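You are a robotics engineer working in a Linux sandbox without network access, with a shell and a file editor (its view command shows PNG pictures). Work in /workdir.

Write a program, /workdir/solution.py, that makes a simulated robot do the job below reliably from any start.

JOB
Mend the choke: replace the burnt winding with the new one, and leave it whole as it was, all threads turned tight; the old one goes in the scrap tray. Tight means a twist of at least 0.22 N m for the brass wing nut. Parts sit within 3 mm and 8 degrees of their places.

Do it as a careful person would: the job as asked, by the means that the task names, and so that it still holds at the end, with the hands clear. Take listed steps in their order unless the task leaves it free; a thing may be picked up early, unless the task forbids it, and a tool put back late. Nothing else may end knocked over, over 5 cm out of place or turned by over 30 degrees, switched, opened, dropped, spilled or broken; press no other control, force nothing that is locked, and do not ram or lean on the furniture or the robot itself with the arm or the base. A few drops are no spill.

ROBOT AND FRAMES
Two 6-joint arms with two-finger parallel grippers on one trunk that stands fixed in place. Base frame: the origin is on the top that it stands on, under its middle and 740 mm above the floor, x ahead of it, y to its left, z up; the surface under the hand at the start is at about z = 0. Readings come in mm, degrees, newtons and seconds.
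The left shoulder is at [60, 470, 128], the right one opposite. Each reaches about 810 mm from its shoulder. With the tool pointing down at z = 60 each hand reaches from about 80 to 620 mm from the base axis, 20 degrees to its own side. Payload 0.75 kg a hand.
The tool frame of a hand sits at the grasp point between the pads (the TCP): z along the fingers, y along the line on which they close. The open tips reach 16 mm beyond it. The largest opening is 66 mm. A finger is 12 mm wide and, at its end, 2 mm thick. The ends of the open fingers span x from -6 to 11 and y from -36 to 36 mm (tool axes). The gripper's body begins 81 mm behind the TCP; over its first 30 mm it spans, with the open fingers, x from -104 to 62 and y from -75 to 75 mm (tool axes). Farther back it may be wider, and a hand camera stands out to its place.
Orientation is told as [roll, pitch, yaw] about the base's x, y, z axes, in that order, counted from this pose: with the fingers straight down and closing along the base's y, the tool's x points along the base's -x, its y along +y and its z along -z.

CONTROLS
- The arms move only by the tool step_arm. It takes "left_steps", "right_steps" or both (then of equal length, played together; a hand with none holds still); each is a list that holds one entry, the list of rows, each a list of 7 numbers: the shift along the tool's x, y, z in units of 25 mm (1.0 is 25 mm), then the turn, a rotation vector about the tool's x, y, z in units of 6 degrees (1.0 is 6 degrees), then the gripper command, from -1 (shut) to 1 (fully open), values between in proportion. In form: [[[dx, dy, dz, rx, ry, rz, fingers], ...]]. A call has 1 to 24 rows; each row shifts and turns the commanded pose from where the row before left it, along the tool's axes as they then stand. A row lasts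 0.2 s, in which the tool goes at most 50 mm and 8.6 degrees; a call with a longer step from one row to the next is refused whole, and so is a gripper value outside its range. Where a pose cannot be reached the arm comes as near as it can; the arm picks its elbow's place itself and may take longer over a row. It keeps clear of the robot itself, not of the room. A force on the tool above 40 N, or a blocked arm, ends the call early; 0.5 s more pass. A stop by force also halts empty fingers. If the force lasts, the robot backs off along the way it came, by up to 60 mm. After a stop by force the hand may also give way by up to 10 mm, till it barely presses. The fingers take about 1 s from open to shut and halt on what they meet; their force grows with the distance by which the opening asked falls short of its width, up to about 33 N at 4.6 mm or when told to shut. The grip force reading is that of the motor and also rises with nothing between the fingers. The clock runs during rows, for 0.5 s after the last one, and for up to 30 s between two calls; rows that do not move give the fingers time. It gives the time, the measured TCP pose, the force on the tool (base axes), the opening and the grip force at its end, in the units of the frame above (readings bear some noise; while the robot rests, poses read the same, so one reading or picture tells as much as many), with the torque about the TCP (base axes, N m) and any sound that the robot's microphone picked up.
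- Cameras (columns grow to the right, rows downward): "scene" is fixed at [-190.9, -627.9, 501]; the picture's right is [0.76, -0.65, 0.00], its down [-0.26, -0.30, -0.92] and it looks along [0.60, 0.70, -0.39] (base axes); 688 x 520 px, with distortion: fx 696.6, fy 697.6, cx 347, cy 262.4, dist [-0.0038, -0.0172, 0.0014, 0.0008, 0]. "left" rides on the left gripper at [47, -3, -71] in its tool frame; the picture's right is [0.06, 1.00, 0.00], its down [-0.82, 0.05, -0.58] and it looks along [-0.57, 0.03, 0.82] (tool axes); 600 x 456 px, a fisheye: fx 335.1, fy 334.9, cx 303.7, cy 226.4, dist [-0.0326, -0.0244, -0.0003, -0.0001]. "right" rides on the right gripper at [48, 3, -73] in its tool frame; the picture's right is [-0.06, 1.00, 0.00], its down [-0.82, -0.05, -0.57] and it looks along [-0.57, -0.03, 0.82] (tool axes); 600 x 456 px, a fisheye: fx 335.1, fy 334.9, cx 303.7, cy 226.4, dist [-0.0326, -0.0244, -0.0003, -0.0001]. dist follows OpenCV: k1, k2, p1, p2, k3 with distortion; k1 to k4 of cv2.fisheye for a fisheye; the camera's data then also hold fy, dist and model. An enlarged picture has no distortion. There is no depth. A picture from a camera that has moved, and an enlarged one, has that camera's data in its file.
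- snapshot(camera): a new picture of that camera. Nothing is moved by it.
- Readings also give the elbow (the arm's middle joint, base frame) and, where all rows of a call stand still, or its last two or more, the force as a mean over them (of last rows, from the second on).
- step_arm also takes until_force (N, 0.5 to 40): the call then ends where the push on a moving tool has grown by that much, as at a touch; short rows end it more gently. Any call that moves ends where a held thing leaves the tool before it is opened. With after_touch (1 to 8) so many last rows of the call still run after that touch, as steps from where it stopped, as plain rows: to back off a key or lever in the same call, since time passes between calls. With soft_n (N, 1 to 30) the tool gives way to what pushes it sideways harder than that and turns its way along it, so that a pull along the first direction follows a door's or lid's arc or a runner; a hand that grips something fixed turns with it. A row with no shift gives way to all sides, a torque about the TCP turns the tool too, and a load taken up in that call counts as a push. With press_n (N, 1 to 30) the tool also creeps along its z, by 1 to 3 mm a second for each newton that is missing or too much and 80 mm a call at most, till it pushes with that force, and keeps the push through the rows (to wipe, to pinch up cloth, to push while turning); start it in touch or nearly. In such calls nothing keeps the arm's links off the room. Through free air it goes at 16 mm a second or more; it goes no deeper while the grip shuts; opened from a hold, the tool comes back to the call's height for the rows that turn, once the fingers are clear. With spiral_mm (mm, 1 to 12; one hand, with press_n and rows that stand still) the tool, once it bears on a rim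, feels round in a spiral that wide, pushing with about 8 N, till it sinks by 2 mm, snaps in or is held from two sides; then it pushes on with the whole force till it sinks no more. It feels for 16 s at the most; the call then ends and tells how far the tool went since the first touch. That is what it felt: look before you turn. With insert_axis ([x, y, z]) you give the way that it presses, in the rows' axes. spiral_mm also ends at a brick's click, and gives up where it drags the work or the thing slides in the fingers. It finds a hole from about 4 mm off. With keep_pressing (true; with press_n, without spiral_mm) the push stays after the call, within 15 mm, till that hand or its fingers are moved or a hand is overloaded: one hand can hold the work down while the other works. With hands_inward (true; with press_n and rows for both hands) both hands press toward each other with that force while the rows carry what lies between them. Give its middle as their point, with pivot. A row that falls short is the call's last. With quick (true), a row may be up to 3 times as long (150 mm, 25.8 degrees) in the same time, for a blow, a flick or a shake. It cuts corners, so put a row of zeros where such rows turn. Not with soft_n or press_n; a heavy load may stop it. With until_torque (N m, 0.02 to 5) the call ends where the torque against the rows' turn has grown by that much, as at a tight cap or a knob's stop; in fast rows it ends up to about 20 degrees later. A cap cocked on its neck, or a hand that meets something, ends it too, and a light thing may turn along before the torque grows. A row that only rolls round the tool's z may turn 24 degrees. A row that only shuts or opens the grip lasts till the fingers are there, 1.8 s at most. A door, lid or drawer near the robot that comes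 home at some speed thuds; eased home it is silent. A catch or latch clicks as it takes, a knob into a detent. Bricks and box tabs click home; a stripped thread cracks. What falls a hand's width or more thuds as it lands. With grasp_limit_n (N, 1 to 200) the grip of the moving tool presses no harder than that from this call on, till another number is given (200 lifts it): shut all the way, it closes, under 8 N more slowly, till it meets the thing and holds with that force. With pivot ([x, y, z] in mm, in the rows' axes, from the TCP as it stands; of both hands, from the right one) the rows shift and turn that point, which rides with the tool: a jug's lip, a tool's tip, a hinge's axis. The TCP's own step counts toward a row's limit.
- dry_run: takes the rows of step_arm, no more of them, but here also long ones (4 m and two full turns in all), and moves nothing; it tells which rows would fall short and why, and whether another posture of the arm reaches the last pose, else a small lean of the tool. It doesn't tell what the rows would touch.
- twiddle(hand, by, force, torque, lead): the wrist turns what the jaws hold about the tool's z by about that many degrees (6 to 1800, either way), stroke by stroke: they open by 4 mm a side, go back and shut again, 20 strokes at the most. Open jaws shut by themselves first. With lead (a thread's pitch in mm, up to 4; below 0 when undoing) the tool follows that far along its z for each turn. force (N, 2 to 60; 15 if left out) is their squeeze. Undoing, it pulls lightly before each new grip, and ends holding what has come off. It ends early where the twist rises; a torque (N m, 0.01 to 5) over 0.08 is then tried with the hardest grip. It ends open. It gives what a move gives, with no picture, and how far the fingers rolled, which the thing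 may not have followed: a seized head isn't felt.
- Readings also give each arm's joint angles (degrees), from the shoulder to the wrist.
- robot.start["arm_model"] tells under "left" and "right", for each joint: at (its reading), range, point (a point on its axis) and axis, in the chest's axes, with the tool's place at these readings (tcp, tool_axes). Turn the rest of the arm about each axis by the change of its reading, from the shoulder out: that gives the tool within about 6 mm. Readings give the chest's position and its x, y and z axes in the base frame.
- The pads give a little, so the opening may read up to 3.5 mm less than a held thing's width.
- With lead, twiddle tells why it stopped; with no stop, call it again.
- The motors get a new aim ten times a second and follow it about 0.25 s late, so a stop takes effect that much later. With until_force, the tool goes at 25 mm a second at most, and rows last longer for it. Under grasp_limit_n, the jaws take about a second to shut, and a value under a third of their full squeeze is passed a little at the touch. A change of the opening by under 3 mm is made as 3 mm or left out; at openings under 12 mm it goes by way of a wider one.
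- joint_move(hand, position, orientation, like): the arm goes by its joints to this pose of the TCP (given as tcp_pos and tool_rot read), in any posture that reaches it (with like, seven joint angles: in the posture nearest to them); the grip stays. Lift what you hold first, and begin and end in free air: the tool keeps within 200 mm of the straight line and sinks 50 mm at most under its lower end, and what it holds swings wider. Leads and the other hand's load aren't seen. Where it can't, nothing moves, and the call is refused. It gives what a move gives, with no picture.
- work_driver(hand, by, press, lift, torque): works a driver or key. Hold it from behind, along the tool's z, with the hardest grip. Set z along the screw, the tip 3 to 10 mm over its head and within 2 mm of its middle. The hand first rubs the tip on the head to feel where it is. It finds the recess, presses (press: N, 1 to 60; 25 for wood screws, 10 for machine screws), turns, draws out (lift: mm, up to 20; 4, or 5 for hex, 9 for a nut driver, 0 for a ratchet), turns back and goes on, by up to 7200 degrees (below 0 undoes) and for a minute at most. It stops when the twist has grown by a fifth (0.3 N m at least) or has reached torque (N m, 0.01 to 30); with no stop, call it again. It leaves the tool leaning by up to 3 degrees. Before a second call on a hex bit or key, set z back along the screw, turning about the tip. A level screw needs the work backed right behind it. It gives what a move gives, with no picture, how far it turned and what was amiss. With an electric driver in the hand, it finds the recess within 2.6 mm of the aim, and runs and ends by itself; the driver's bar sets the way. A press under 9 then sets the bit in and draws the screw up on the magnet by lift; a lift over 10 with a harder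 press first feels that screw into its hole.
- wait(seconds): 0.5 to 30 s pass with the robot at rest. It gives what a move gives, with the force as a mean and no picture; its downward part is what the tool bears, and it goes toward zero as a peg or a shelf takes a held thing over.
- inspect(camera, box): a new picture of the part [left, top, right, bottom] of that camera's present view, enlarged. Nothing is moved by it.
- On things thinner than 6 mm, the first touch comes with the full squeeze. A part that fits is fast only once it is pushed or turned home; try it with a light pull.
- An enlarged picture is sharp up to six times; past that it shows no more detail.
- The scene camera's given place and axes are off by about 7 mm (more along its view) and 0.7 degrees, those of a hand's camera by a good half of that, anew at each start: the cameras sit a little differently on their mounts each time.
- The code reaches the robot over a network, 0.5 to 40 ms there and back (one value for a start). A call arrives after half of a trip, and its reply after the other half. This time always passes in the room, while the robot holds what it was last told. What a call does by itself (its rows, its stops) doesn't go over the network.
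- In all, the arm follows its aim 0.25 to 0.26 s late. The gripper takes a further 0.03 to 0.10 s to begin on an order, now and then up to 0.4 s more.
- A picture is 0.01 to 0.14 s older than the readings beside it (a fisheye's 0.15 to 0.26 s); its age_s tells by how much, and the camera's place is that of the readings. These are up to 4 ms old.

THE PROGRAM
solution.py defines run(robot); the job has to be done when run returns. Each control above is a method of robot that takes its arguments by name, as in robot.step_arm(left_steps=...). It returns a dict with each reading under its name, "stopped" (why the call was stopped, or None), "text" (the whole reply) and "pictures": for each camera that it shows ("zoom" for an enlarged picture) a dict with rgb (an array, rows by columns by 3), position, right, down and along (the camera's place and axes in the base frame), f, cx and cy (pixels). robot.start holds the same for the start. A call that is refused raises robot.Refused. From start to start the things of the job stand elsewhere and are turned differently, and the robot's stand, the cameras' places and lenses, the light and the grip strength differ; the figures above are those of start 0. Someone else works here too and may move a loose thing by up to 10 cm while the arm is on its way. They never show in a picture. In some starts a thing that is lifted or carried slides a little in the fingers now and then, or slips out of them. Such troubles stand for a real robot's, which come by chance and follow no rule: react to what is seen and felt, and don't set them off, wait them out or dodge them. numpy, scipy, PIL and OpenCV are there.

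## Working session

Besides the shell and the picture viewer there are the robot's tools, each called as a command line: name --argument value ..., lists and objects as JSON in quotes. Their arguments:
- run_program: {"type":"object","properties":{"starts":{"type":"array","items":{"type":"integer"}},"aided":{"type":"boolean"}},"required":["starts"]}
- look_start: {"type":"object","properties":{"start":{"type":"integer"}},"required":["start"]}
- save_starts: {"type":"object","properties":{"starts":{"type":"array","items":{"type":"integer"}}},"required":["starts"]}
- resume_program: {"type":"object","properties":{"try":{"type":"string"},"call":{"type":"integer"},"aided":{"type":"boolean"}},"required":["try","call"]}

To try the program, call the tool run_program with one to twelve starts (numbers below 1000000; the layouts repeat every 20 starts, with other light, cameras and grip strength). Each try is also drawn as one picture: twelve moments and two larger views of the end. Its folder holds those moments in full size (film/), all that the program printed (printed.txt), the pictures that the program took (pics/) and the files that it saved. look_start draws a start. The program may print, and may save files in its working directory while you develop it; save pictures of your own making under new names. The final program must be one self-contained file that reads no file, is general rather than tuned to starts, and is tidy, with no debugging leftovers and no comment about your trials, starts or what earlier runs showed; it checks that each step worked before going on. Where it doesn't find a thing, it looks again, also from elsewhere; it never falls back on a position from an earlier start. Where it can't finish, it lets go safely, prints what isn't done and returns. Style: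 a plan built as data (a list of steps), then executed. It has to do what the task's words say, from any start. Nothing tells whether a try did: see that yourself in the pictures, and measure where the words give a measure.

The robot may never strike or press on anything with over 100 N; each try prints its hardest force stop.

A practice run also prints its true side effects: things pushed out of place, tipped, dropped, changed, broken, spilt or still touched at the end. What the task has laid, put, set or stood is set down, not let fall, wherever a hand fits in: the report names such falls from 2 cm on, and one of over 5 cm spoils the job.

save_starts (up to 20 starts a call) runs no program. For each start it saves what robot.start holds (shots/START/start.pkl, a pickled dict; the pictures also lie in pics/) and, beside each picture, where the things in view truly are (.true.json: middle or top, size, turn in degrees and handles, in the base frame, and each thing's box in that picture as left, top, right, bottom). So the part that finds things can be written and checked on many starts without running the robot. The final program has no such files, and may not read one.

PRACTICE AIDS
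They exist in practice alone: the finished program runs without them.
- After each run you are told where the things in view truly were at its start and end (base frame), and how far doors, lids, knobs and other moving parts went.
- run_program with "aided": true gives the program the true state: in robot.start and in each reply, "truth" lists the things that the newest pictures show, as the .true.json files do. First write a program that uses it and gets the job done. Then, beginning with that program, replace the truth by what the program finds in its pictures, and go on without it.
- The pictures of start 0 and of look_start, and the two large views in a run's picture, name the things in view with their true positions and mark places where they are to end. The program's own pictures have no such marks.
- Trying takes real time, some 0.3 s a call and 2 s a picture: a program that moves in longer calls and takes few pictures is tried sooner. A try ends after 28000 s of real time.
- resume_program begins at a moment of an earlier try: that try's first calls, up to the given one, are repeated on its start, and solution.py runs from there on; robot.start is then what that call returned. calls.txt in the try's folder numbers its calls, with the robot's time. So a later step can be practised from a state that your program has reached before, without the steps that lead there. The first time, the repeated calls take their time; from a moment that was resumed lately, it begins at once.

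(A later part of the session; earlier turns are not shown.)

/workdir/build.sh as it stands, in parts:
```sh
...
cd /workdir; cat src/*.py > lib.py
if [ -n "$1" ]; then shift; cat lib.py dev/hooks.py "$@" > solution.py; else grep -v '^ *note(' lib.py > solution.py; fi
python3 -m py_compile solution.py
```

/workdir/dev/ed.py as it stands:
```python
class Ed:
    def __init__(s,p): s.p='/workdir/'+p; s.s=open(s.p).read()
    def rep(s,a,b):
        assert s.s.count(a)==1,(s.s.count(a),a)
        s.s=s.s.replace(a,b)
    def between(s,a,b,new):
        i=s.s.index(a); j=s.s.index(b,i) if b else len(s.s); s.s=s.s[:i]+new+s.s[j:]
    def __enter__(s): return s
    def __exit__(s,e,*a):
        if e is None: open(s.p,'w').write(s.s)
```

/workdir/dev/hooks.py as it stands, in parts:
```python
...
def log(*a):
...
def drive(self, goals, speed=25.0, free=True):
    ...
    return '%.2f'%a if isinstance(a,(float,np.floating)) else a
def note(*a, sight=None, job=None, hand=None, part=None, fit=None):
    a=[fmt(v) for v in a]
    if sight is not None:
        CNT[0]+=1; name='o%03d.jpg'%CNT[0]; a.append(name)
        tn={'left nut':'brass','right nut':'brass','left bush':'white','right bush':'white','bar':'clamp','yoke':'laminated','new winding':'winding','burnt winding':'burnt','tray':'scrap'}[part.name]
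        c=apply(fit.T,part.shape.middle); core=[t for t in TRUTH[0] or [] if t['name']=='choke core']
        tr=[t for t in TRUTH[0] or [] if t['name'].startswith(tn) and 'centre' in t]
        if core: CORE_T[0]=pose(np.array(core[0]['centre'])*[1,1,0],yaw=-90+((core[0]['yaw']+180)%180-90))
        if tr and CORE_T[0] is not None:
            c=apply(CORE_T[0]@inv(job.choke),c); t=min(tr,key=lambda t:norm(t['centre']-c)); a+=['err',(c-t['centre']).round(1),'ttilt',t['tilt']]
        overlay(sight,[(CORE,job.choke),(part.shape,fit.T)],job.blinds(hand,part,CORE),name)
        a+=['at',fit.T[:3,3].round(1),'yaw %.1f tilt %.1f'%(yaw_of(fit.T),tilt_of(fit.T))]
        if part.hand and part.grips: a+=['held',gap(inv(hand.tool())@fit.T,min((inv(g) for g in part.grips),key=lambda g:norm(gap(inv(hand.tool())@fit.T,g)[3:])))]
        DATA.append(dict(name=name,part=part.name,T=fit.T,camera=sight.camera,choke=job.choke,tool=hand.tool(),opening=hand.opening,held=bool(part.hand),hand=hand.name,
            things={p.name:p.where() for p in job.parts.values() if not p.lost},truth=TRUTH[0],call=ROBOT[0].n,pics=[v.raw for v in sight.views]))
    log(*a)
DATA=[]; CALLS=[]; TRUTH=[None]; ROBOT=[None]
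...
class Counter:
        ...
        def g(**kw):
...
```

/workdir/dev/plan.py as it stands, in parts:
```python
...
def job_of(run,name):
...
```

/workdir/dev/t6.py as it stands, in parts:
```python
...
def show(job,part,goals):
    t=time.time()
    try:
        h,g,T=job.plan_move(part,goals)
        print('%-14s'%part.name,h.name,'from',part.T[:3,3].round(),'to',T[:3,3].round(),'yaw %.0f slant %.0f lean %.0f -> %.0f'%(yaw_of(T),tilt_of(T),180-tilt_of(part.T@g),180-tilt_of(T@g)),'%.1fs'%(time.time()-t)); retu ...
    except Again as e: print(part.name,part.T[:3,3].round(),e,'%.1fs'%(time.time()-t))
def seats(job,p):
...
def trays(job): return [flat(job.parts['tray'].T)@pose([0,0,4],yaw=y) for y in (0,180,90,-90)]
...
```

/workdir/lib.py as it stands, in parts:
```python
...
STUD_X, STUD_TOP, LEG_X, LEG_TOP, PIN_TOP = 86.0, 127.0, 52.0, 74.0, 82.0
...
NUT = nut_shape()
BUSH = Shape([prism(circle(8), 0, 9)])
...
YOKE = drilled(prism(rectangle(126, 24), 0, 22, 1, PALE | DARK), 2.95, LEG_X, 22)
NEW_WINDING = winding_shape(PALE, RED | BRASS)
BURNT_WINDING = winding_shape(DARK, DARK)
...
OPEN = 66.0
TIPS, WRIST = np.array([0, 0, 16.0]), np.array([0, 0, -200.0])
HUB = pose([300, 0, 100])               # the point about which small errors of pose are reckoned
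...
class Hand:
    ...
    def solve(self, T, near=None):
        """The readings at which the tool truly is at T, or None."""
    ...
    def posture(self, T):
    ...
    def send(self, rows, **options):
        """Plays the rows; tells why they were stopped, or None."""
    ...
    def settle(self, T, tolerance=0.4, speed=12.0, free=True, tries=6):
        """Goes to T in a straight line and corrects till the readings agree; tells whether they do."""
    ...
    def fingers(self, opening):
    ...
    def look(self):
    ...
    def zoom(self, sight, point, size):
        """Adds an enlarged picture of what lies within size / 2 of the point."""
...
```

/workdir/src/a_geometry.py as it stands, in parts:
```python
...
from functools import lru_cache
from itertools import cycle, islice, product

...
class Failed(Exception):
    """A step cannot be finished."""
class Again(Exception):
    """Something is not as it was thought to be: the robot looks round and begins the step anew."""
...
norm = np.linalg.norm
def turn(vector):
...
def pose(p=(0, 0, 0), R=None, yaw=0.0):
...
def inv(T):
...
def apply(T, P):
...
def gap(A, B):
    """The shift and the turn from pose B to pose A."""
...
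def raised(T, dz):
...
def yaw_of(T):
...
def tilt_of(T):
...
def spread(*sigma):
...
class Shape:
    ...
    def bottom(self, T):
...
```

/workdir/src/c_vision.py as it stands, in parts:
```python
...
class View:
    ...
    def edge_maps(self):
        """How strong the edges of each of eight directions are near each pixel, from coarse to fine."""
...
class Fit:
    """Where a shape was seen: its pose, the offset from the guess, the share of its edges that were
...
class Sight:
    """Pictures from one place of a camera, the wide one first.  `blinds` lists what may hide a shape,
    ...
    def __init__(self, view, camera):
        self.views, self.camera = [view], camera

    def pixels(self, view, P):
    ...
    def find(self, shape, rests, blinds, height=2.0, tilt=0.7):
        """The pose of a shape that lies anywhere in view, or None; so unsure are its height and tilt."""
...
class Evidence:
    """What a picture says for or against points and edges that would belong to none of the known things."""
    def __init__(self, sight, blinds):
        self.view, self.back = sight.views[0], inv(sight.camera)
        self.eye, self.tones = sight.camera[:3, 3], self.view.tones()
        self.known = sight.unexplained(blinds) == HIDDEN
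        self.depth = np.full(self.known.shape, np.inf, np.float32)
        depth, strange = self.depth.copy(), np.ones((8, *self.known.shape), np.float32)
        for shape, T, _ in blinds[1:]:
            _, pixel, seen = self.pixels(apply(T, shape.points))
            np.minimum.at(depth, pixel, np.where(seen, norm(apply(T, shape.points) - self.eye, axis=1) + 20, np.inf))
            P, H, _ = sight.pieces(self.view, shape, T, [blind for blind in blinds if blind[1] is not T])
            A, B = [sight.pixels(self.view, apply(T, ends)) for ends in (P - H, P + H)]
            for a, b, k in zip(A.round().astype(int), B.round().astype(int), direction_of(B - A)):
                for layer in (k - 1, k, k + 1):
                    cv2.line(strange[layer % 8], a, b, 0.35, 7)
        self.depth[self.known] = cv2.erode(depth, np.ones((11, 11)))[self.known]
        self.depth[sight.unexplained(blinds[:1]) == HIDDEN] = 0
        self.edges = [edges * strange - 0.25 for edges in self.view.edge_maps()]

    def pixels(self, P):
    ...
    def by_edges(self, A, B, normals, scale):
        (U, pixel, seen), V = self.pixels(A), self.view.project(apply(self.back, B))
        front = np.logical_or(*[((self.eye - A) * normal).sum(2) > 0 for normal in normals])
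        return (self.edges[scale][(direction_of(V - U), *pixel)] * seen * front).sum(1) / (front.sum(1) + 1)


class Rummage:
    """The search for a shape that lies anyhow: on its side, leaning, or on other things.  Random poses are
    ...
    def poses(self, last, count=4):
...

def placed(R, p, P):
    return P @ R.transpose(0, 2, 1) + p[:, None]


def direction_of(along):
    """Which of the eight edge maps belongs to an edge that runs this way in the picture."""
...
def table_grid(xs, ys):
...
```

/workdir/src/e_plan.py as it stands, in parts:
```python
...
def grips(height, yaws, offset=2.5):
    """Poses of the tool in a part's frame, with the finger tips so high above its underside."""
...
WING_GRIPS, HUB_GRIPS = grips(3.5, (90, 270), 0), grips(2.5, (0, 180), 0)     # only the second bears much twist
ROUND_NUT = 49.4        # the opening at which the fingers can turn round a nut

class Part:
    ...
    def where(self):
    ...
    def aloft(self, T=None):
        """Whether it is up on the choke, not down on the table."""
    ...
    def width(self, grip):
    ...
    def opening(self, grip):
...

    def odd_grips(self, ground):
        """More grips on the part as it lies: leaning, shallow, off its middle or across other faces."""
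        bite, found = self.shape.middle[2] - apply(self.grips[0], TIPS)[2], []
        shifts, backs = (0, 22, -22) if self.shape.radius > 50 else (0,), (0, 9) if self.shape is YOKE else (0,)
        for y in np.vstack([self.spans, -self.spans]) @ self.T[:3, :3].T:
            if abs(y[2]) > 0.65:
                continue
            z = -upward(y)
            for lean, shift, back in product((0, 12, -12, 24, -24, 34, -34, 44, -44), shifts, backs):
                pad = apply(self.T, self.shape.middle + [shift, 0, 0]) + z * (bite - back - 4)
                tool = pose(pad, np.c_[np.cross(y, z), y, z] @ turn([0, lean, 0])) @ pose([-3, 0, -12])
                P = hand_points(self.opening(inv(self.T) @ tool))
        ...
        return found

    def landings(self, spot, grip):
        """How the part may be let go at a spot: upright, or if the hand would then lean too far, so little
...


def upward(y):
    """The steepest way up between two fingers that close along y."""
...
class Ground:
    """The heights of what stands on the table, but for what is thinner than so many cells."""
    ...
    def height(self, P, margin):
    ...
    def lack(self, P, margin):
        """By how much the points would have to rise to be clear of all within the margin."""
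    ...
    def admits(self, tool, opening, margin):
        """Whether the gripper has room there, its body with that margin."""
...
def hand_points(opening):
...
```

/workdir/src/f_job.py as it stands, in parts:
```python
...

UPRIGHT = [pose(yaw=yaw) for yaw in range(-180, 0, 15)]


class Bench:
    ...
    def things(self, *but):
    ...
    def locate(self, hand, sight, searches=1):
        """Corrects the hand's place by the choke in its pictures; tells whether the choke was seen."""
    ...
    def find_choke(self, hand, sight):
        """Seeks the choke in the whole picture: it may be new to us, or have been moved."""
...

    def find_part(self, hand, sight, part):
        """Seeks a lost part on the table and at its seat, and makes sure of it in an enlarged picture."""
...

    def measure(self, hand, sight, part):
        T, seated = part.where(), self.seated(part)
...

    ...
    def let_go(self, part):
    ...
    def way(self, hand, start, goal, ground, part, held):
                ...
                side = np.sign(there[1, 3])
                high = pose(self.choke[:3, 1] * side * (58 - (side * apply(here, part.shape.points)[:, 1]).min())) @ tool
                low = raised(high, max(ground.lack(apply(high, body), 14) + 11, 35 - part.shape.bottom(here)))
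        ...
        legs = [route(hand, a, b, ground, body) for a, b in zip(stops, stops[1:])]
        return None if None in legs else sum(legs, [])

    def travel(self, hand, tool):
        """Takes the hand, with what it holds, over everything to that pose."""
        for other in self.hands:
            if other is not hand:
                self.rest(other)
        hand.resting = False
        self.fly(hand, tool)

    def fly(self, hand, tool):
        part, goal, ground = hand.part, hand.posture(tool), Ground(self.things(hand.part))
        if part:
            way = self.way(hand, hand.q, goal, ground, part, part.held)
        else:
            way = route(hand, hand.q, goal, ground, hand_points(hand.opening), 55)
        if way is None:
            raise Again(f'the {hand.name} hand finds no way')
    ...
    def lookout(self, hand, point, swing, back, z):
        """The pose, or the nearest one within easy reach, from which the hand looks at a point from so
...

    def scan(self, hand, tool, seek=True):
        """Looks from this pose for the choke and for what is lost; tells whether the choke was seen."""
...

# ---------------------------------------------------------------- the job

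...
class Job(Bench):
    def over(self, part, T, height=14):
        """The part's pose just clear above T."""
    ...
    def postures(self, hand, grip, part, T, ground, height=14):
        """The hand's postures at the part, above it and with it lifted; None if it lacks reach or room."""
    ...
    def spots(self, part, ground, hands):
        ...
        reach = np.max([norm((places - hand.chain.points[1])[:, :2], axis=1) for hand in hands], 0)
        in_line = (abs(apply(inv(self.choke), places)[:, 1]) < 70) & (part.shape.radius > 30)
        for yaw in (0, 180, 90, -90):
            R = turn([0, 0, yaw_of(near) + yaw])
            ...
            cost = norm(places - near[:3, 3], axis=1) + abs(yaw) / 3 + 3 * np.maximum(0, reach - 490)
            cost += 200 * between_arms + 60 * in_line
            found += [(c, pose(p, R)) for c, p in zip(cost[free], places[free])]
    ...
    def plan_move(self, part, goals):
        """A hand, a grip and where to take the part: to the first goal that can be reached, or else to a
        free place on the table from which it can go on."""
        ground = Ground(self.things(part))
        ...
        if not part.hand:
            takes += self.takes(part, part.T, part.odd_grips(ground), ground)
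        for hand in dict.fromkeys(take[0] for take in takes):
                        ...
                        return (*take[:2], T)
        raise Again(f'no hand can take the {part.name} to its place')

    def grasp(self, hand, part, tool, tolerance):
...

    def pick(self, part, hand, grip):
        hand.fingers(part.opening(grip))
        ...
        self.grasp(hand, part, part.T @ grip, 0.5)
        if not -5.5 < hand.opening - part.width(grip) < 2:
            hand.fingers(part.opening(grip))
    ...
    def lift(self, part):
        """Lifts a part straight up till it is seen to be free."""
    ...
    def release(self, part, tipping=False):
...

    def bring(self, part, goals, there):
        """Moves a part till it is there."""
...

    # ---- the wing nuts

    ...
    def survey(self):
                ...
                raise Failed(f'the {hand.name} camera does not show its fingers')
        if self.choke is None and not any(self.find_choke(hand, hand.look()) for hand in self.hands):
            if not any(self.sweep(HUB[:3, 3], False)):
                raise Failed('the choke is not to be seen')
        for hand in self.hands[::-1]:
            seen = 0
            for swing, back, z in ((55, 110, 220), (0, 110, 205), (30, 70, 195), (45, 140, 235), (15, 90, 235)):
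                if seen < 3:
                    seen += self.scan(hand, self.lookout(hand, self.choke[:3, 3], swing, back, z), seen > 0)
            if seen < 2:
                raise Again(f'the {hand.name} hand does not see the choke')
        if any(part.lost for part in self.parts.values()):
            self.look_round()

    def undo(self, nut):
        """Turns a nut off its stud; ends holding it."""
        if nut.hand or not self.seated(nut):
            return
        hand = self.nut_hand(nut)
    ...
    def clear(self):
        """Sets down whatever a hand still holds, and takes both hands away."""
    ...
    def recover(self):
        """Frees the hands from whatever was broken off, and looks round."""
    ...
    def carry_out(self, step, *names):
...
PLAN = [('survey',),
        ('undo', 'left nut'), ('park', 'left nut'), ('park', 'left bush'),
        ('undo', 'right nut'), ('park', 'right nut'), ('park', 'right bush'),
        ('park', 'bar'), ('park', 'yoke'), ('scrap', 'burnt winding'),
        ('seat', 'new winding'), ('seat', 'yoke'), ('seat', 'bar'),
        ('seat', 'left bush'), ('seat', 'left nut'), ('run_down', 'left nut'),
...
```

View /tmp/m.png

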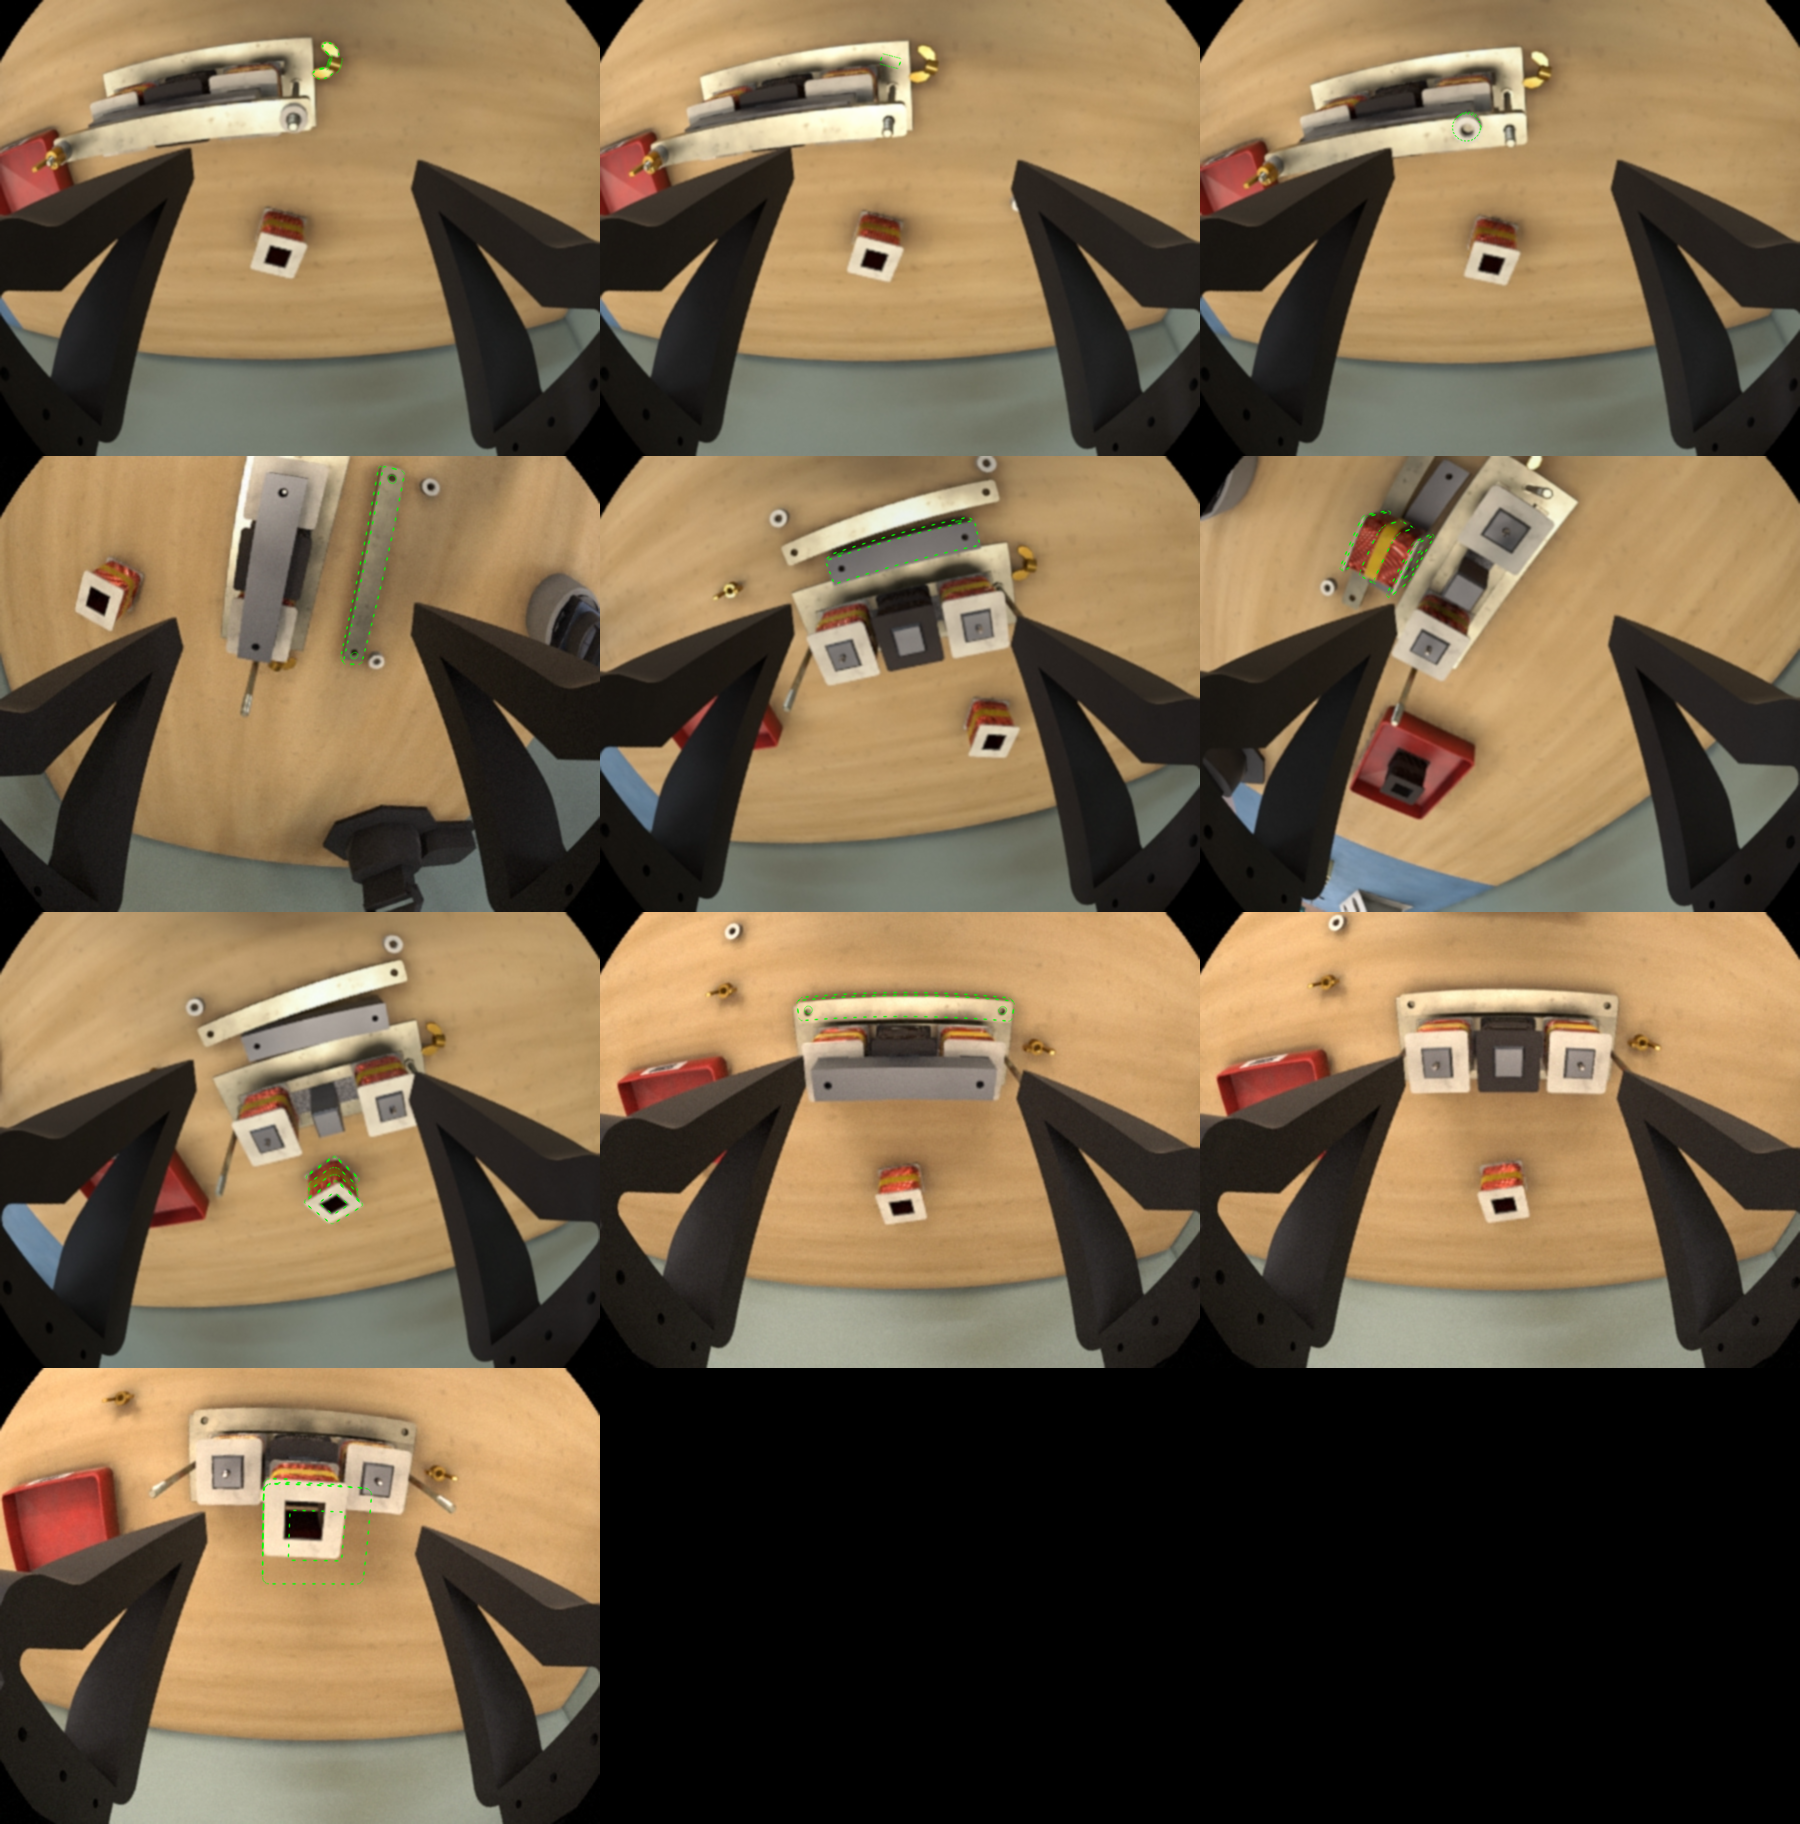

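```bash
cd /workdir && cat runs/020_*/log.txt | grep -E "^  see " | python3 -c "
import sys,re,collections,numpy as np
D=collections.defaultdict(list)
for l in sys.stdin:
    m=re.match(r'  see ([a-z ]+) ([\d.]+) ([\d.]+)',l); D[m[1].replace('left ','').replace('right ','')].append(float(m[2]))
for k,v in D.items(): print(k,len(v),np.percentile(v,[0,1,10,50,90]).round(2))
"
python3 - <<'E'
import sys; sys.path.insert(0,'dev')
from ed import Ed
with Ed('src/c_vision.py') as e:
    e.rep("        self.views, self.camera = [view], camera\n","        self.views, self.camera, self.shows_choke = [view], camera, False\n")
    e.rep("        self.edges = [edges * strange - 0.25 for edges in self.view.edge_maps()]\n",
          "        self.edges = [(edges * strange - 0.25).astype(np.float16) for edges in self.view.edge_maps()]\n        self.view.maps = None\n")
    e.rep("""        return (self.edges[scale][(direction_of(V - U), *pixel)] * seen * front).sum(1) / (front.sum(1) + 1)
""","""        return (self.edges[scale][(direction_of(V - U), *pixel)] * seen * front).sum(1, float) / (front.sum(1) + 1)
""")
    e.rep("def placed(R, p, P):",'''def polish(looks, shape, T):
    """Fits a shape to one (sight, blinds) after another; gives the mean score and the pose."""
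    for scale in (1, 0.25):
        fits = []
        for sight, blinds in looks:
            doubt = spread(3, 3, 3, 6, 4, 0.01 if shape is BUSH else 4) * scale
            fits.append(sight.fit(shape, T, T @ pose(shape.middle), doubt, blinds, int(scale)))
            if fits[-1].score > 0.45 and fits[-1].amount > 20:
                T = fits[-1].T
    return sum(fit.score * fit.amount for fit in fits) / (sum(fit.amount for fit in fits) + 10), T


def placed(R, p, P):''')
with Ed('src/e_plan.py') as e:
    e.between("    def odd_grips(self, ground):","    def landings(",'''    def turned(self, T, angles):
        return T @ pose(self.shape.middle, turn(angles)) @ pose(-self.shape.middle)

    def twins(self, T):
        """The pose, and the one that looks much the same."""
        return [T] + [self.turned(T, angles) for shape, angles in ((YOKE, [90, 0, 0]), (NEW_WINDING, [0, 0, 90]),
                                                                   (BURNT_WINDING, [0, 0, 90])) if self.shape is shape]

    def odd_grips(self, ground, leans, shifts):
        """More grips on the part as it lies: leaning, shallow, off its middle or across other faces."""
        bite, found = self.shape.middle[2] - apply(self.grips[0], TIPS)[2], []
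        shifts, backs = shifts if self.shape.radius > 50 else (0,), (0, 9) if self.shape is YOKE else (0,)
        for y in np.vstack([self.spans, -self.spans]) @ self.T[:3, :3].T:
            if abs(y[2]) > 0.65:
                continue
            z = -upward(y)
            for lean, shift, back in product(leans, shifts, backs):
                pad = apply(self.T, self.shape.middle + [shift, 0, 0]) + z * (bite - back - 4)
                tool = pose(pad, np.c_[np.cross(y, z), y, z] @ turn([lean[0], 0, 0]) @ turn([0, lean[1], 0])) @ pose([-3, 0, -12])
                P = hand_points(self.opening(inv(self.T) @ tool))
                rise = max(0.0, ground.lack(apply(tool, P[P[:, 2] > 15]), 0) + 1.5)
                grip = inv(self.T) @ pose(-z * rise) @ tool
                if rise < 3.6 and apply(inv(grip), self.shape.points)[:, 2].min() > -50 - abs(shift):
                    found.append(grip)
        return found

''')
    e.rep("ROUND_NUT = 49.4 ","""LEANS = [(0, lean) for lean in (0, 12, -12, 24, -24, 34, -34, 44, -44)]       # about the tool's x and y
CANTS = [(cant, 0) for cant in (7, -7, 14, -14, 21, -21, 28, -28)]            # these grips only serve to drag
ROUND_NUT = 49.4 """)
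with Ed('src/f_job.py') as e:
    e.rep("UPRIGHT = [pose(yaw=yaw) for yaw in range(-180, 0, 15)]\n","UPRIGHT = [pose(yaw=yaw) for yaw in range(-180, 0, 15)]\nTABLE = list(table_grid((220, 330, 440, 550), (-330, -165, 0, 165, 330)))\n")
    e.between("    def find_part(self, hand, sight, part):","    def measure(",'''    def find_new(self, hand, sight):
        """Seeks the things not yet seen on the table, and makes sure of them in enlarged pictures."""
        for part in self.parts.values():
            blinds = self.blinds(hand, part)
            T = sight.find(part.shape, UPRIGHT, blinds) if part.T is None else None
            if T is not None:
                close = Sight(sight.views[0], sight.camera)
                hand.zoom(close, apply(T, part.shape.middle), 25 + 2 * part.shape.radius)
                fits = [close.fit(part.shape, T, T, spread(2, 2, 2, 0.7, 0.7, 5), blinds) for T in part.twins(T)]
                fit = max(fits, key=lambda f: f.score)
                note('  found', part.name, np.array([f.score for f in fits]), fit.amount, sight=close, job=self, hand=hand, part=part, fit=fit)
                if fit.score > 0.6 and fit.amount > 8:
                    part.T, part.lost = fit.T, False

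''')
    e.between("    def scan(self, hand, tool, seek=True):","# ---------------------------------------------------------------- the job",'''    def scan(self, hand, tool):
        """Takes a picture from this pose, and corrects the hand's place by the choke if it shows."""
        self.travel(hand, tool)
        if not hand.part:
            hand.fingers(OPEN)
        sight = hand.look()
        sight.shows_choke = self.choke is not None and self.locate(hand, sight, 3) or self.find_choke(hand, sight)
        return sight

    def sweep(self, points):
        """Looks at each point, from three sides in turn; yields the hand and its sight."""
        for point, swing in zip(points, cycle((0, 50, -40))):
            hands = [h for h in self.hands if h.part] or self.hands
            hand = min(hands, key=lambda h: norm(h.chain.points[1] - point))
            tool = self.lookout(hand, point, swing, 20, 225)
            if hand.solve(tool) is not None:
                yield hand, self.scan(hand, tool)

    def rummage(self, part, points, last):
        """Likely poses of a lost part, by pictures of these points."""
        evidence = [Evidence(sight, self.blinds(hand)) for hand, sight in self.sweep(points)]
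        ground = Ground(self.things(*[hand.part for hand in self.hands]), 5)
        return Rummage(evidence, part.shape, ground).poses(last) if evidence else [last]

    def examine(self, part, lead):
        """Seeks a lost part round about a pose, then looks closely at the likeliest; tells whether it is there."""
        guesses, looks = self.rummage(part, [apply(lead, part.shape.middle)] * 3, lead), []
        point = apply(guesses[0], part.shape.middle)
        for hand, sight in self.sweep([point] * 3):
            hand.zoom(sight, point, 30 + 2 * part.shape.radius)
            looks.append((sight, self.blinds(hand)))
        if part.seat is not None and norm(gap(guesses[0], self.choke)[:2]) < STUD_X + 30:
            guesses.append(self.choke @ part.seat)
        best = max((polish(looks, part.shape, T) for T in guesses), key=lambda found: found[0])
        score, T = max((polish(looks, part.shape, T) for T in part.twins(best[1])), key=lambda found: found[0])
        note('  examined', part.name, best[0], score, sight=sight, job=self, hand=hand, part=part, fit=Fit(T, None), looks=looks)
        if score > 0.55:
            T = part.turned(T, [180 * (T[2, 2] < 0 and part.shape is not NUT), 0, 0])
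            part.T, part.lost = raised(T, max(0, -1 - part.shape.bottom(T))), False
        return not part.lost

    def look_round(self):
        """Makes sure of the choke's place, then finds whatever is lost."""
        near = HUB[:3, 3] if self.choke is None else self.choke[:3, 3]
        points = [near] * 3 + sorted(TABLE, key=lambda p: norm(p - near))
        if not any(sight.shows_choke for _, sight in self.sweep(points)):
            raise Failed('the choke is not to be seen')
        for part in self.parts.values():
            if part.T is None:
                for hand, sight in takewhile(lambda _: part.lost, self.sweep(points)):
                    self.find_new(hand, sight)
            elif part.lost and not self.examine(part, part.T):
                any(self.examine(part, lead) for lead in self.rummage(part, TABLE, part.T))
            if part.lost:
                raise Failed(f'the {part.name} is not to be seen')


''')
    e.rep("side * (58 - (side","side * (80 - (side")
    e.rep('''        in_line = (abs(apply(inv(self.choke), places)[:, 1]) < 70) & (part.shape.radius > 30)
''','''        along, across = abs(apply(inv(self.choke), places)[:, :2]).T
        in_the_way = across < 70 if part.shape.radius > 30 else (along < 120) & (across < 135)
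''')
    e.rep("200 * between_arms + 60 * in_line","200 * between_arms + 60 * in_the_way")
    e.rep('''        free place on the table from which it can go on."""''','''        free place on the table from which it can go on.  None if there is no such move."""''')
    e.rep("part.odd_grips(ground), ground)","part.odd_grips(ground, LEANS, (0, 22, -22)), ground)")
    e.rep('''        raise Again(f'no hand can take the {part.name} to its place')
''','''        return None

    def plan_drag(self, part):
        """A hand, a grip and where to drag a part that no hand can lift where it lies."""
        ground, end = Ground(self.things(part)), part.shape.points[:, 0].max() - 7
        takes = self.takes(part, part.T, part.odd_grips(ground, LEANS + CANTS, (0, end, -end)), ground)
        lifting, P = part.odd_grips(Ground([]), LEANS[:1], (0,)), apply(part.T, part.shape.points)
        for far, yaw in product((50, 80, 110, 140), range(0, 360, 30)):
            shift = (self.choke @ pose(yaw=yaw))[:3, 0] * far
            path, T = P + np.linspace(0, shift, far // 3)[:, None], pose(shift) @ part.T
            blocked = ground.height(path, 0) > P[:, 2] + 2
            if not (blocked & ~blocked[0]).any() and path[-1, :, 0].min() > 130 and self.takes(part, T, lifting, ground):
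                for hand, grip, _ in takes:
                    if all(self.postures(hand, grip, part, pose(shift * f) @ part.T, ground) is not None for f in (0.3, 0.6, 1)):
                        return hand, grip, T
        raise Again(f'no hand can take the {part.name}')
''')
    e.rep("    def pick(self, part, hand, grip):","    def pick(self, part, hand, grip, askew=2.0):")
    e.rep("hand.opening - part.width(grip) < 2:","hand.opening - part.width(grip) < askew:")
    e.between("    def bring(self, part, goals, there):","    # ---- the wing nuts",'''    def drag(self, part):
        hand, grip, T = self.plan_drag(part)
        note('drag', part.name, hand.name, part.T[:3, 3], T[:3, 3], 'grip', grip[:3, 3], 'lean', 180 - tilt_of(T @ grip))
        shift = pose(gap(T, part.T)[:3] + [0, 0, 1.5])
        self.pick(part, hand, grip, 12)
        hand.drive([hand.posture(shift @ hand.tool())], 5, False)
        self.release(part)

    def bring(self, part, goals, there):
        """Moves a part till it is there."""
        for _ in range(5):
            if not part.hand and there():
                return
            move = self.plan_move(part, goals)
            if move is None and part.hand:
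                raise Again(f'there is no room for the {part.name}')
            if move is None:
                self.drag(part)
                continue
            hand, grip, T = move
            note('move', part.name, hand.name, T[:3, 3], yaw_of(T), 'slant', tilt_of(T), 'lean', 180 - tilt_of(part.where() @ grip), 180 - tilt_of(T @ grip))
            if not part.hand:
                self.pick(part, hand, grip)
                self.lift(part)
            (self.fit_in if part.aloft(T) else self.set_down)(part, T)
        raise Again(f'the {part.name} does not get to its place')

''')
    e.between("        if self.choke is None and not any(self.find_choke(","    def undo(",'''        if self.choke is None and not any(self.find_choke(hand, hand.look()) for hand in self.hands):
            self.look_round()
        for hand in self.hands[::-1]:
            seen = 0
            for swing, back, z in ((55, 110, 220), (0, 110, 205), (30, 70, 195), (45, 140, 235), (15, 90, 235)):
                tool = self.lookout(hand, self.choke[:3, 3], swing, back, z)
                if seen < 3 and hand.solve(tool) is not None:
                    sight = self.scan(hand, tool)
                    if seen:
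                        self.find_new(hand, sight)
                    seen += sight.shows_choke
            if seen < 2:
                raise Again(f'the {hand.name} hand does not see the choke')
        if any(part.lost for part in self.parts.values()):
            self.look_round()

''')
with Ed('src/a_geometry.py') as e:
    e.rep("from itertools import cycle, islice, product","from itertools import cycle, islice, product, takewhile")
with Ed('dev/hooks.py') as e:
    e.rep("part=None, fit=None):","part=None, fit=None, looks=None):")
    e.rep("    log(*a)\nDATA=[]","        if looks: DATA[-1]['looks']=[dict(camera=s.camera,pics=[v.raw for v in s.views],tool=b[0][1]) for s,b in looks]\n    log(*a)\nDATA=[]")
E
./build.sh dev dev/drops.py
```

```text
nut 923 [0.61 0.69 0.73 0.78 0.82]
bush 248 [0.55 0.61 0.68 0.79 0.84]
bar 153 [0.76 0.8  0.85 0.88 0.91]
yoke 125 [0.78 0.79 0.84 0.9  0.92]
burnt winding 111 [0.62 0.63 0.68 0.75 0.8 ]
tray 12 [0.72 0.72 0.74 0.84 0.87]
new winding 78 [0.01 0.02 0.7  0.76 0.82]
```

```bash
cd /workdir && python3 - <<'E'
import sys; sys.path.insert(0,'dev')
from ed import Ed
with Ed('src/e_plan.py') as e:
    e.rep("> -50 - abs(shift):","> -50:")
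with Ed('src/a_geometry.py') as e:
    e.rep("from itertools import cycle, islice, product, takewhile","from itertools import cycle, islice, product")
with Ed('src/f_job.py') as e:
    e.rep('''                for hand, sight in takewhile(lambda _: part.lost, self.sweep(points)):
                    self.find_new(hand, sight)
''','''                for hand, sight in self.sweep(points):
                    self.find_new(hand, sight)
                    if not part.lost:
                        break
''')
with Ed('dev/t6.py') as e:
    e.rep("        h,g,T=job.plan_move(part,goals)\n","        m=job.plan_move(part,goals)\n        if m is None: print('DRAG',end=' ')\n        h,g,T=m or job.plan_drag(part)\n")
E
cat > dev/drops.py <<'E'

# ======== drop harness
LOOKS=[]; ST=dict(drop=False)
_ev=Evidence.__init__; _rum=Job.rummage; EV=[]
def ev(self,sight,blinds):
    _ev(self,sight,blinds); EV.append(dict(camera=sight.camera,pics=[sight.views[0].raw],tool=blinds[0][1],opening=66))
Evidence.__init__=ev
def rum(job,part,points,last):
    EV.clear(); F=_rum(job,part,points,last)
    common=dict(part=part.name,last=last,choke=job.choke,things={p.name:p.where() for p in job.parts.values() if not p.lost},F=F)
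    LOOKS.append([{**e,**common} for e in EV]); log('  looks',len(LOOKS)-1,len(EV)); return F
Job.rummage=rum
class Dropped(Exception): pass
RNG=[None]
def drop(job,part,T):
    hand=part.hand; rng=RNG[0]; over=raised(job.over(part,T),6)
    for _ in range(20):
        a=rng.choice([-90,90])+(rng.uniform(-90,90) if part.shape.radius<30 else rng.normal()*3); u=rng.uniform(2,90) if rng.random()<0.7 else rng.uniform(0,10)
        D=pose(job.choke[:3,:3]@turn([0,0,a])@[u,0,0])@over@pose(yaw=rng.normal())
        q=hand.solve(D@inv(part.held))
        if q is not None and q[2]>20: break
    job.travel(hand,D@inv(part.held)); hand.settle(D@inv(part.held),1.5)
    log('DROP',part.name,(inv(job.choke)@part.where())[:3,3].round())
    job.let_go(part); hand.send([[0]*6+[hand.grip]]*5); part.lost=True
    raise Dropped
_fit_in=Job.fit_in
Job.fit_in=lambda job,part,T: drop(job,part,T) if ST['drop'] else _fit_in(job,part,T)
def dropper(job,part):
    seat=job.choke@part.seat
    ST['drop']=True
    try:
        if part.lost: job.recover()
        job.bring(part,[seat@pose(yaw=y) for y in ((0,180,90,-90) if part.shape in (NUT,BUSH) else (0,180))],lambda:False)
    except Dropped:
        job.recover()
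    finally: ST['drop']=False
Job.dropper=dropper
def D_(n,k): return [('dropper',n)]*k
DPLAN=PLAN[:7]+D_('bar',3)+[('park','bar')]+D_('yoke',3)+[('park','yoke')]+D_('burnt winding',1)+[('scrap','burnt winding')]+D_('new winding',2)+[('seat','new winding')]+D_('yoke',1)+[('seat','yoke')]+D_('bar',2)+[('seat','bar')]+D_('left nut',1)+D_('right bush',1)+[('seat','right bush'),('seat','left bush'),('seat','left nut'),('clear',)]
def _run(robot):
    job=Job(robot); RNG[0]=np.random.default_rng(int(abs(robot.start['left_tcp_pos'][0])*100))
    for k,step in enumerate(DPLAN):
        try: job.carry_out(*step)
        except Failed as why:
            log('FAILED',step,why); print('failed',k,step,why); break
        finally: pickle.dump(LOOKS,open('looks.pkl','wb'))
E
./build.sh dev dev/drops.py
cat > dev/t10.py <<'E'
# parts lying parallel beside the choke
from t6 import *
for run in sys.argv[1:]:
  for pn in ('bar','yoke','new winding'):
    job=job_of(run,'o004'); import io,contextlib
    for st in PLAN:
        if st==('seat',pn): break
        if st[0] not in('park','scrap','seat'): continue
        p=job.parts[st[1]]
        goals=[] if st[0]=='park' else trays(job) if st[0]=='scrap' else seats(job,p)
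        for _ in range(3):
            with contextlib.redirect_stdout(io.StringIO()): T=show(job,p,goals)
            p.T=T
            if not goals or any(T is g for g in goals): break
    p=job.parts[pn]
    for y in {'bar':(30,40,55,70,85),'yoke':(40,48,55,62,70,80),'new winding':(50,58,67,80)}[pn]:
      for sg in (1,-1):
        p.T=job.choke@pose([3,y*sg,3.8*(y<42+(pn!='bar')*10)],yaw=1); print(y*sg,end=' '); show(job,p,seats(job,p))
E
cd dev && time python3 t10.py 020_start47
```

```text
30 DRAG bar [406.  70.   4.] no hand can take the bar 0.2s
-30 DRAG bar            left from [347.  73.   4.] to [280. 117.   4.] yaw -92 slant 0 lean 44 -> 44 0.1s
40 DRAG bar            left from [416.  69.   4.] to [458.  42.   4.] yaw -92 slant 0 lean 44 -> 44 0.1s
-40 DRAG bar            left from [337.  74.   4.] to [295. 101.   4.] yaw -92 slant 0 lean 44 -> 44 0.2s
55 DRAG bar [431.  68.   0.] no hand can take the bar 0.2s
-55 DRAG bar [322.  75.   0.] no hand can take the bar 0.3s
70 DRAG bar            right from [446.  68.   0.] to [496.  65.   0.] yaw -92 slant 0 lean 24 -> 24 0.2s
-70 DRAG bar            right from [307.  76.   0.] to [265. 103.   0.] yaw -92 slant 0 lean 34 -> 34 0.2s
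85 DRAG bar            left from [461.  67.   0.] to [506.  89.   0.] yaw -92 slant 0 lean 7 -> 7 0.2s
-85 DRAG bar            left from [292.  77.   0.] to [269. 121.   0.] yaw -92 slant 0 lean 7 -> 7 0.2s
40 DRAG yoke [416.  69.   4.] no hand can take the yoke 0.3s
-40 DRAG yoke [337.  74.   4.] no hand can take the yoke 0.4s
48 DRAG yoke [424.  69.   4.] no hand can take the yoke 0.4s
-48 DRAG yoke [329.  74.   4.] no hand can take the yoke 0.5s
55 DRAG yoke           left from [431.  68.   0.] to [475. 135.   0.] yaw -92 slant 0 lean 28 -> 28 0.3s
-55 DRAG yoke           left from [322.  75.   0.] to [280. 102.   0.] yaw -92 slant 0 lean 28 -> 28 0.2s
62 DRAG yoke [438.  68.   0.] no hand can take the yoke 0.4s
-62 DRAG yoke           left from [315.  75.   0.] to [292. 120.   0.] yaw -92 slant 0 lean 28 -> 28 0.2s
70 DRAG yoke           left from [446.  68.   0.] to [474. 109.   0.] yaw -92 slant 0 lean 21 -> 21 0.3s
-70 DRAG yoke           left from [307.  76.   0.] to [284. 120.   0.] yaw -92 slant 0 lean 14 -> 14 0.3s
80 DRAG yoke           left from [456.  67.   0.] to [501.  89.   0.] yaw -92 slant 0 lean 7 -> 7 0.4s
-80 DRAG yoke           left from [297.  76.   0.] to [274. 121.   0.] yaw -92 slant 0 lean 14 -> 14 0.4s
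50 new winding    left from [426.  69.   4.] to [265. 105.   0.] yaw -92 slant 0 lean 0 -> 0 0.4s
-50 new winding    left from [327.  75.   4.] to [265. 105.   0.] yaw -92 slant 0 lean 12 -> 12 0.5s
58 new winding    left from [434.  68.   0.] to [265. 105.   0.] yaw -92 slant 0 lean 0 -> 0 0.4s
-58 new winding    left from [319.  75.   0.] to [265. 105.   0.] yaw -92 slant 0 lean 0 -> 0 0.5s
67 new winding    left from [443.  68.   0.] to [265. 105.   0.] yaw -92 slant 0 lean 0 -> 0 0.4s
-67 new winding    left from [310.  76.   0.] to [265. 105.   0.] yaw -92 slant 0 lean 0 -> 0 0.5s
80 new winding    left from [456.  67.   0.] to [377.  75.  26.] yaw -93 slant 0 lean 0 -> 0 0.1s
-80 new winding    left from [297.  76.   0.] to [265. 105.   0.] yaw -92 slant 0 lean 0 -> 0 0.5s
real	0m29.798s
user	0m29.301s
sys	0m0.157s
```

```bash
cd /workdir && python3 - <<'E'
import sys; sys.path.insert(0,'dev')
from ed import Ed
with Ed('src/e_plan.py') as e:
    e.rep("def odd_grips(self, ground, leans, shifts):","def odd_grips(self, ground, leans, shifts, shallow=3.6):")
    e.rep("if rise < 3.6 and","if rise < shallow and")
with Ed('src/f_job.py') as e:
    e.rep("LEANS + CANTS, (0, end, -end)), ground)","LEANS + CANTS, (0, end, -end), 6), ground)")
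E
./build.sh dev dev/drops.py; cat > dev/t11.py <<'E'
from t6 import *
job=job_of('020_start47','o004'); import io,contextlib
pn=sys.argv[1]
for st in PLAN:
    if st==('seat',pn): break
    if st[0] not in('park','scrap','seat'): continue
    p=job.parts[st[1]]
    goals=[] if st[0]=='park' else trays(job) if st[0]=='scrap' else seats(job,p)
    for _ in range(3):
        T=show(job,p,goals); p.T=T
        if not goals or any(T is g for g in goals): break
p=part=job.parts[pn]
for y in map(float,sys.argv[2:]):
    p.T=job.choke@pose([3,y,3.8*(abs(y)<42)],yaw=1)
    ground, end = Ground(job.things(part)), part.shape.points[:, 0].max() - 7
    G=part.odd_grips(ground, LEANS + CANTS, (0, end, -end),6)
    print(y,len(G),'admits',sum(ground.admits(p.T@g,p.opening(g),8) for g in G),'takes',[(h.name,g[:3,3].round()) for h,g,_ in job.takes(p,p.T,G,ground)])
    show(job,p,seats(job,p))
E
cd dev; python3 t11.py bar 30 55 -55 48 -48 62; python3 t11.py yoke 62 58 | tail -4
```

```text
left nut       left from [382. 160. 114.] to [310. 240.   0.] yaw -93 slant 0 lean 0 -> 0 0.5s
left bush      left from [382. 160. 105.] to [250. 210.   0.] yaw -93 slant 0 lean 0 -> 0 1.3s
right nut      right from [372. -11. 114.] to [295. -90.   0.] yaw -93 slant 0 lean 0 -> 0 0.6s
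right bush     right from [372. -11. 105.] to [ 310. -165.    0.] yaw -93 slant 0 lean 0 -> 0 1.6s
bar            left from [377.  75.  96.] to [190. 225.   0.] yaw -93 slant 0 lean 0 -> 0 0.6s
yoke           left from [377.  75.  74.] to [520. 300.   0.] yaw -93 slant 0 lean 0 -> 0 0.8s
burnt winding  left from [377.  75.  26.] to [205.   0.   0.] yaw -93 slant 0 lean 0 -> 0 0.5s
burnt winding  right from [205.   0.   0.] to [ 423. -202.    4.] yaw -93 slant 0 lean 0 -> 0 0.1s
new winding    left from [428. 250.   2.] to [377.  75.  26.] yaw -93 slant 0 lean 0 -> 0 0.1s
yoke           left from [520. 300.   0.] to [377.  75.  74.] yaw -93 slant 0 lean 0 -> 0 0.1s
30.0 46 admits 0 takes []
DRAG bar [406.  70.   4.] no hand can take the bar 0.1s
55.0 56 admits 3 takes [('right', array([91.,  0., 23.])), ('left', array([-95.,   0.,  23.])), ('left', array([-93.,   0.,  23.]))]
DRAG bar            right from [431.  68.   0.] to [473.  41.   0.] yaw -92 slant 0 lean 24 -> 24 0.1s
-55.0 56 admits 5 takes [('right', array([93.,  0., 23.])), ('left', array([-93.,   0.,  23.])), ('right', array([98.,  0., 19.])), ('left', array([-98.,   0.,  19.])), ('left', array([-95.,   0.,  23.]))]
DRAG bar            right from [322.  75.   0.] to [280. 102.   0.] yaw -92 slant 0 lean 34 -> 34 0.1s
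48.0 56 admits 1 takes [('left', array([-95.,   0.,  23.]))]
DRAG bar            left from [424.  69.   0.] to [474.  66.   0.] yaw -92 slant 0 lean 44 -> 44 0.1s
-48.0 56 admits 3 takes [('right', array([98.,  0., 19.])), ('right', array([95., -0., 23.])), ('left', array([-95.,   0.,  23.]))]
DRAG bar            right from [329.  74.   0.] to [279.  77.   0.] yaw -92 slant 0 lean 34 -> 34 0.1s
62.0 60 admits 7 takes [('right', array([91., -0., 20.])), ('left', array([-93.,   0.,  23.])), ('left', array([-95.,   0.,  23.])), ('right', array([97., -0., 17.])), ('left', array([-97.,  -0.,  21.])), ('left', array([-98.,   0.,  19.]))]
DRAG bar            right from [438.  68.   0.] to [488.  65.   0.] yaw -92 slant 0 lean 24 -> 24 0.1s
62.0 188 admits 12 takes []
DRAG yoke [438.  68.   0.] no hand can take the yoke 0.4s
58.0 182 admits 12 takes []
DRAG yoke [434.  68.   0.] no hand can take the yoke 0.4s
```

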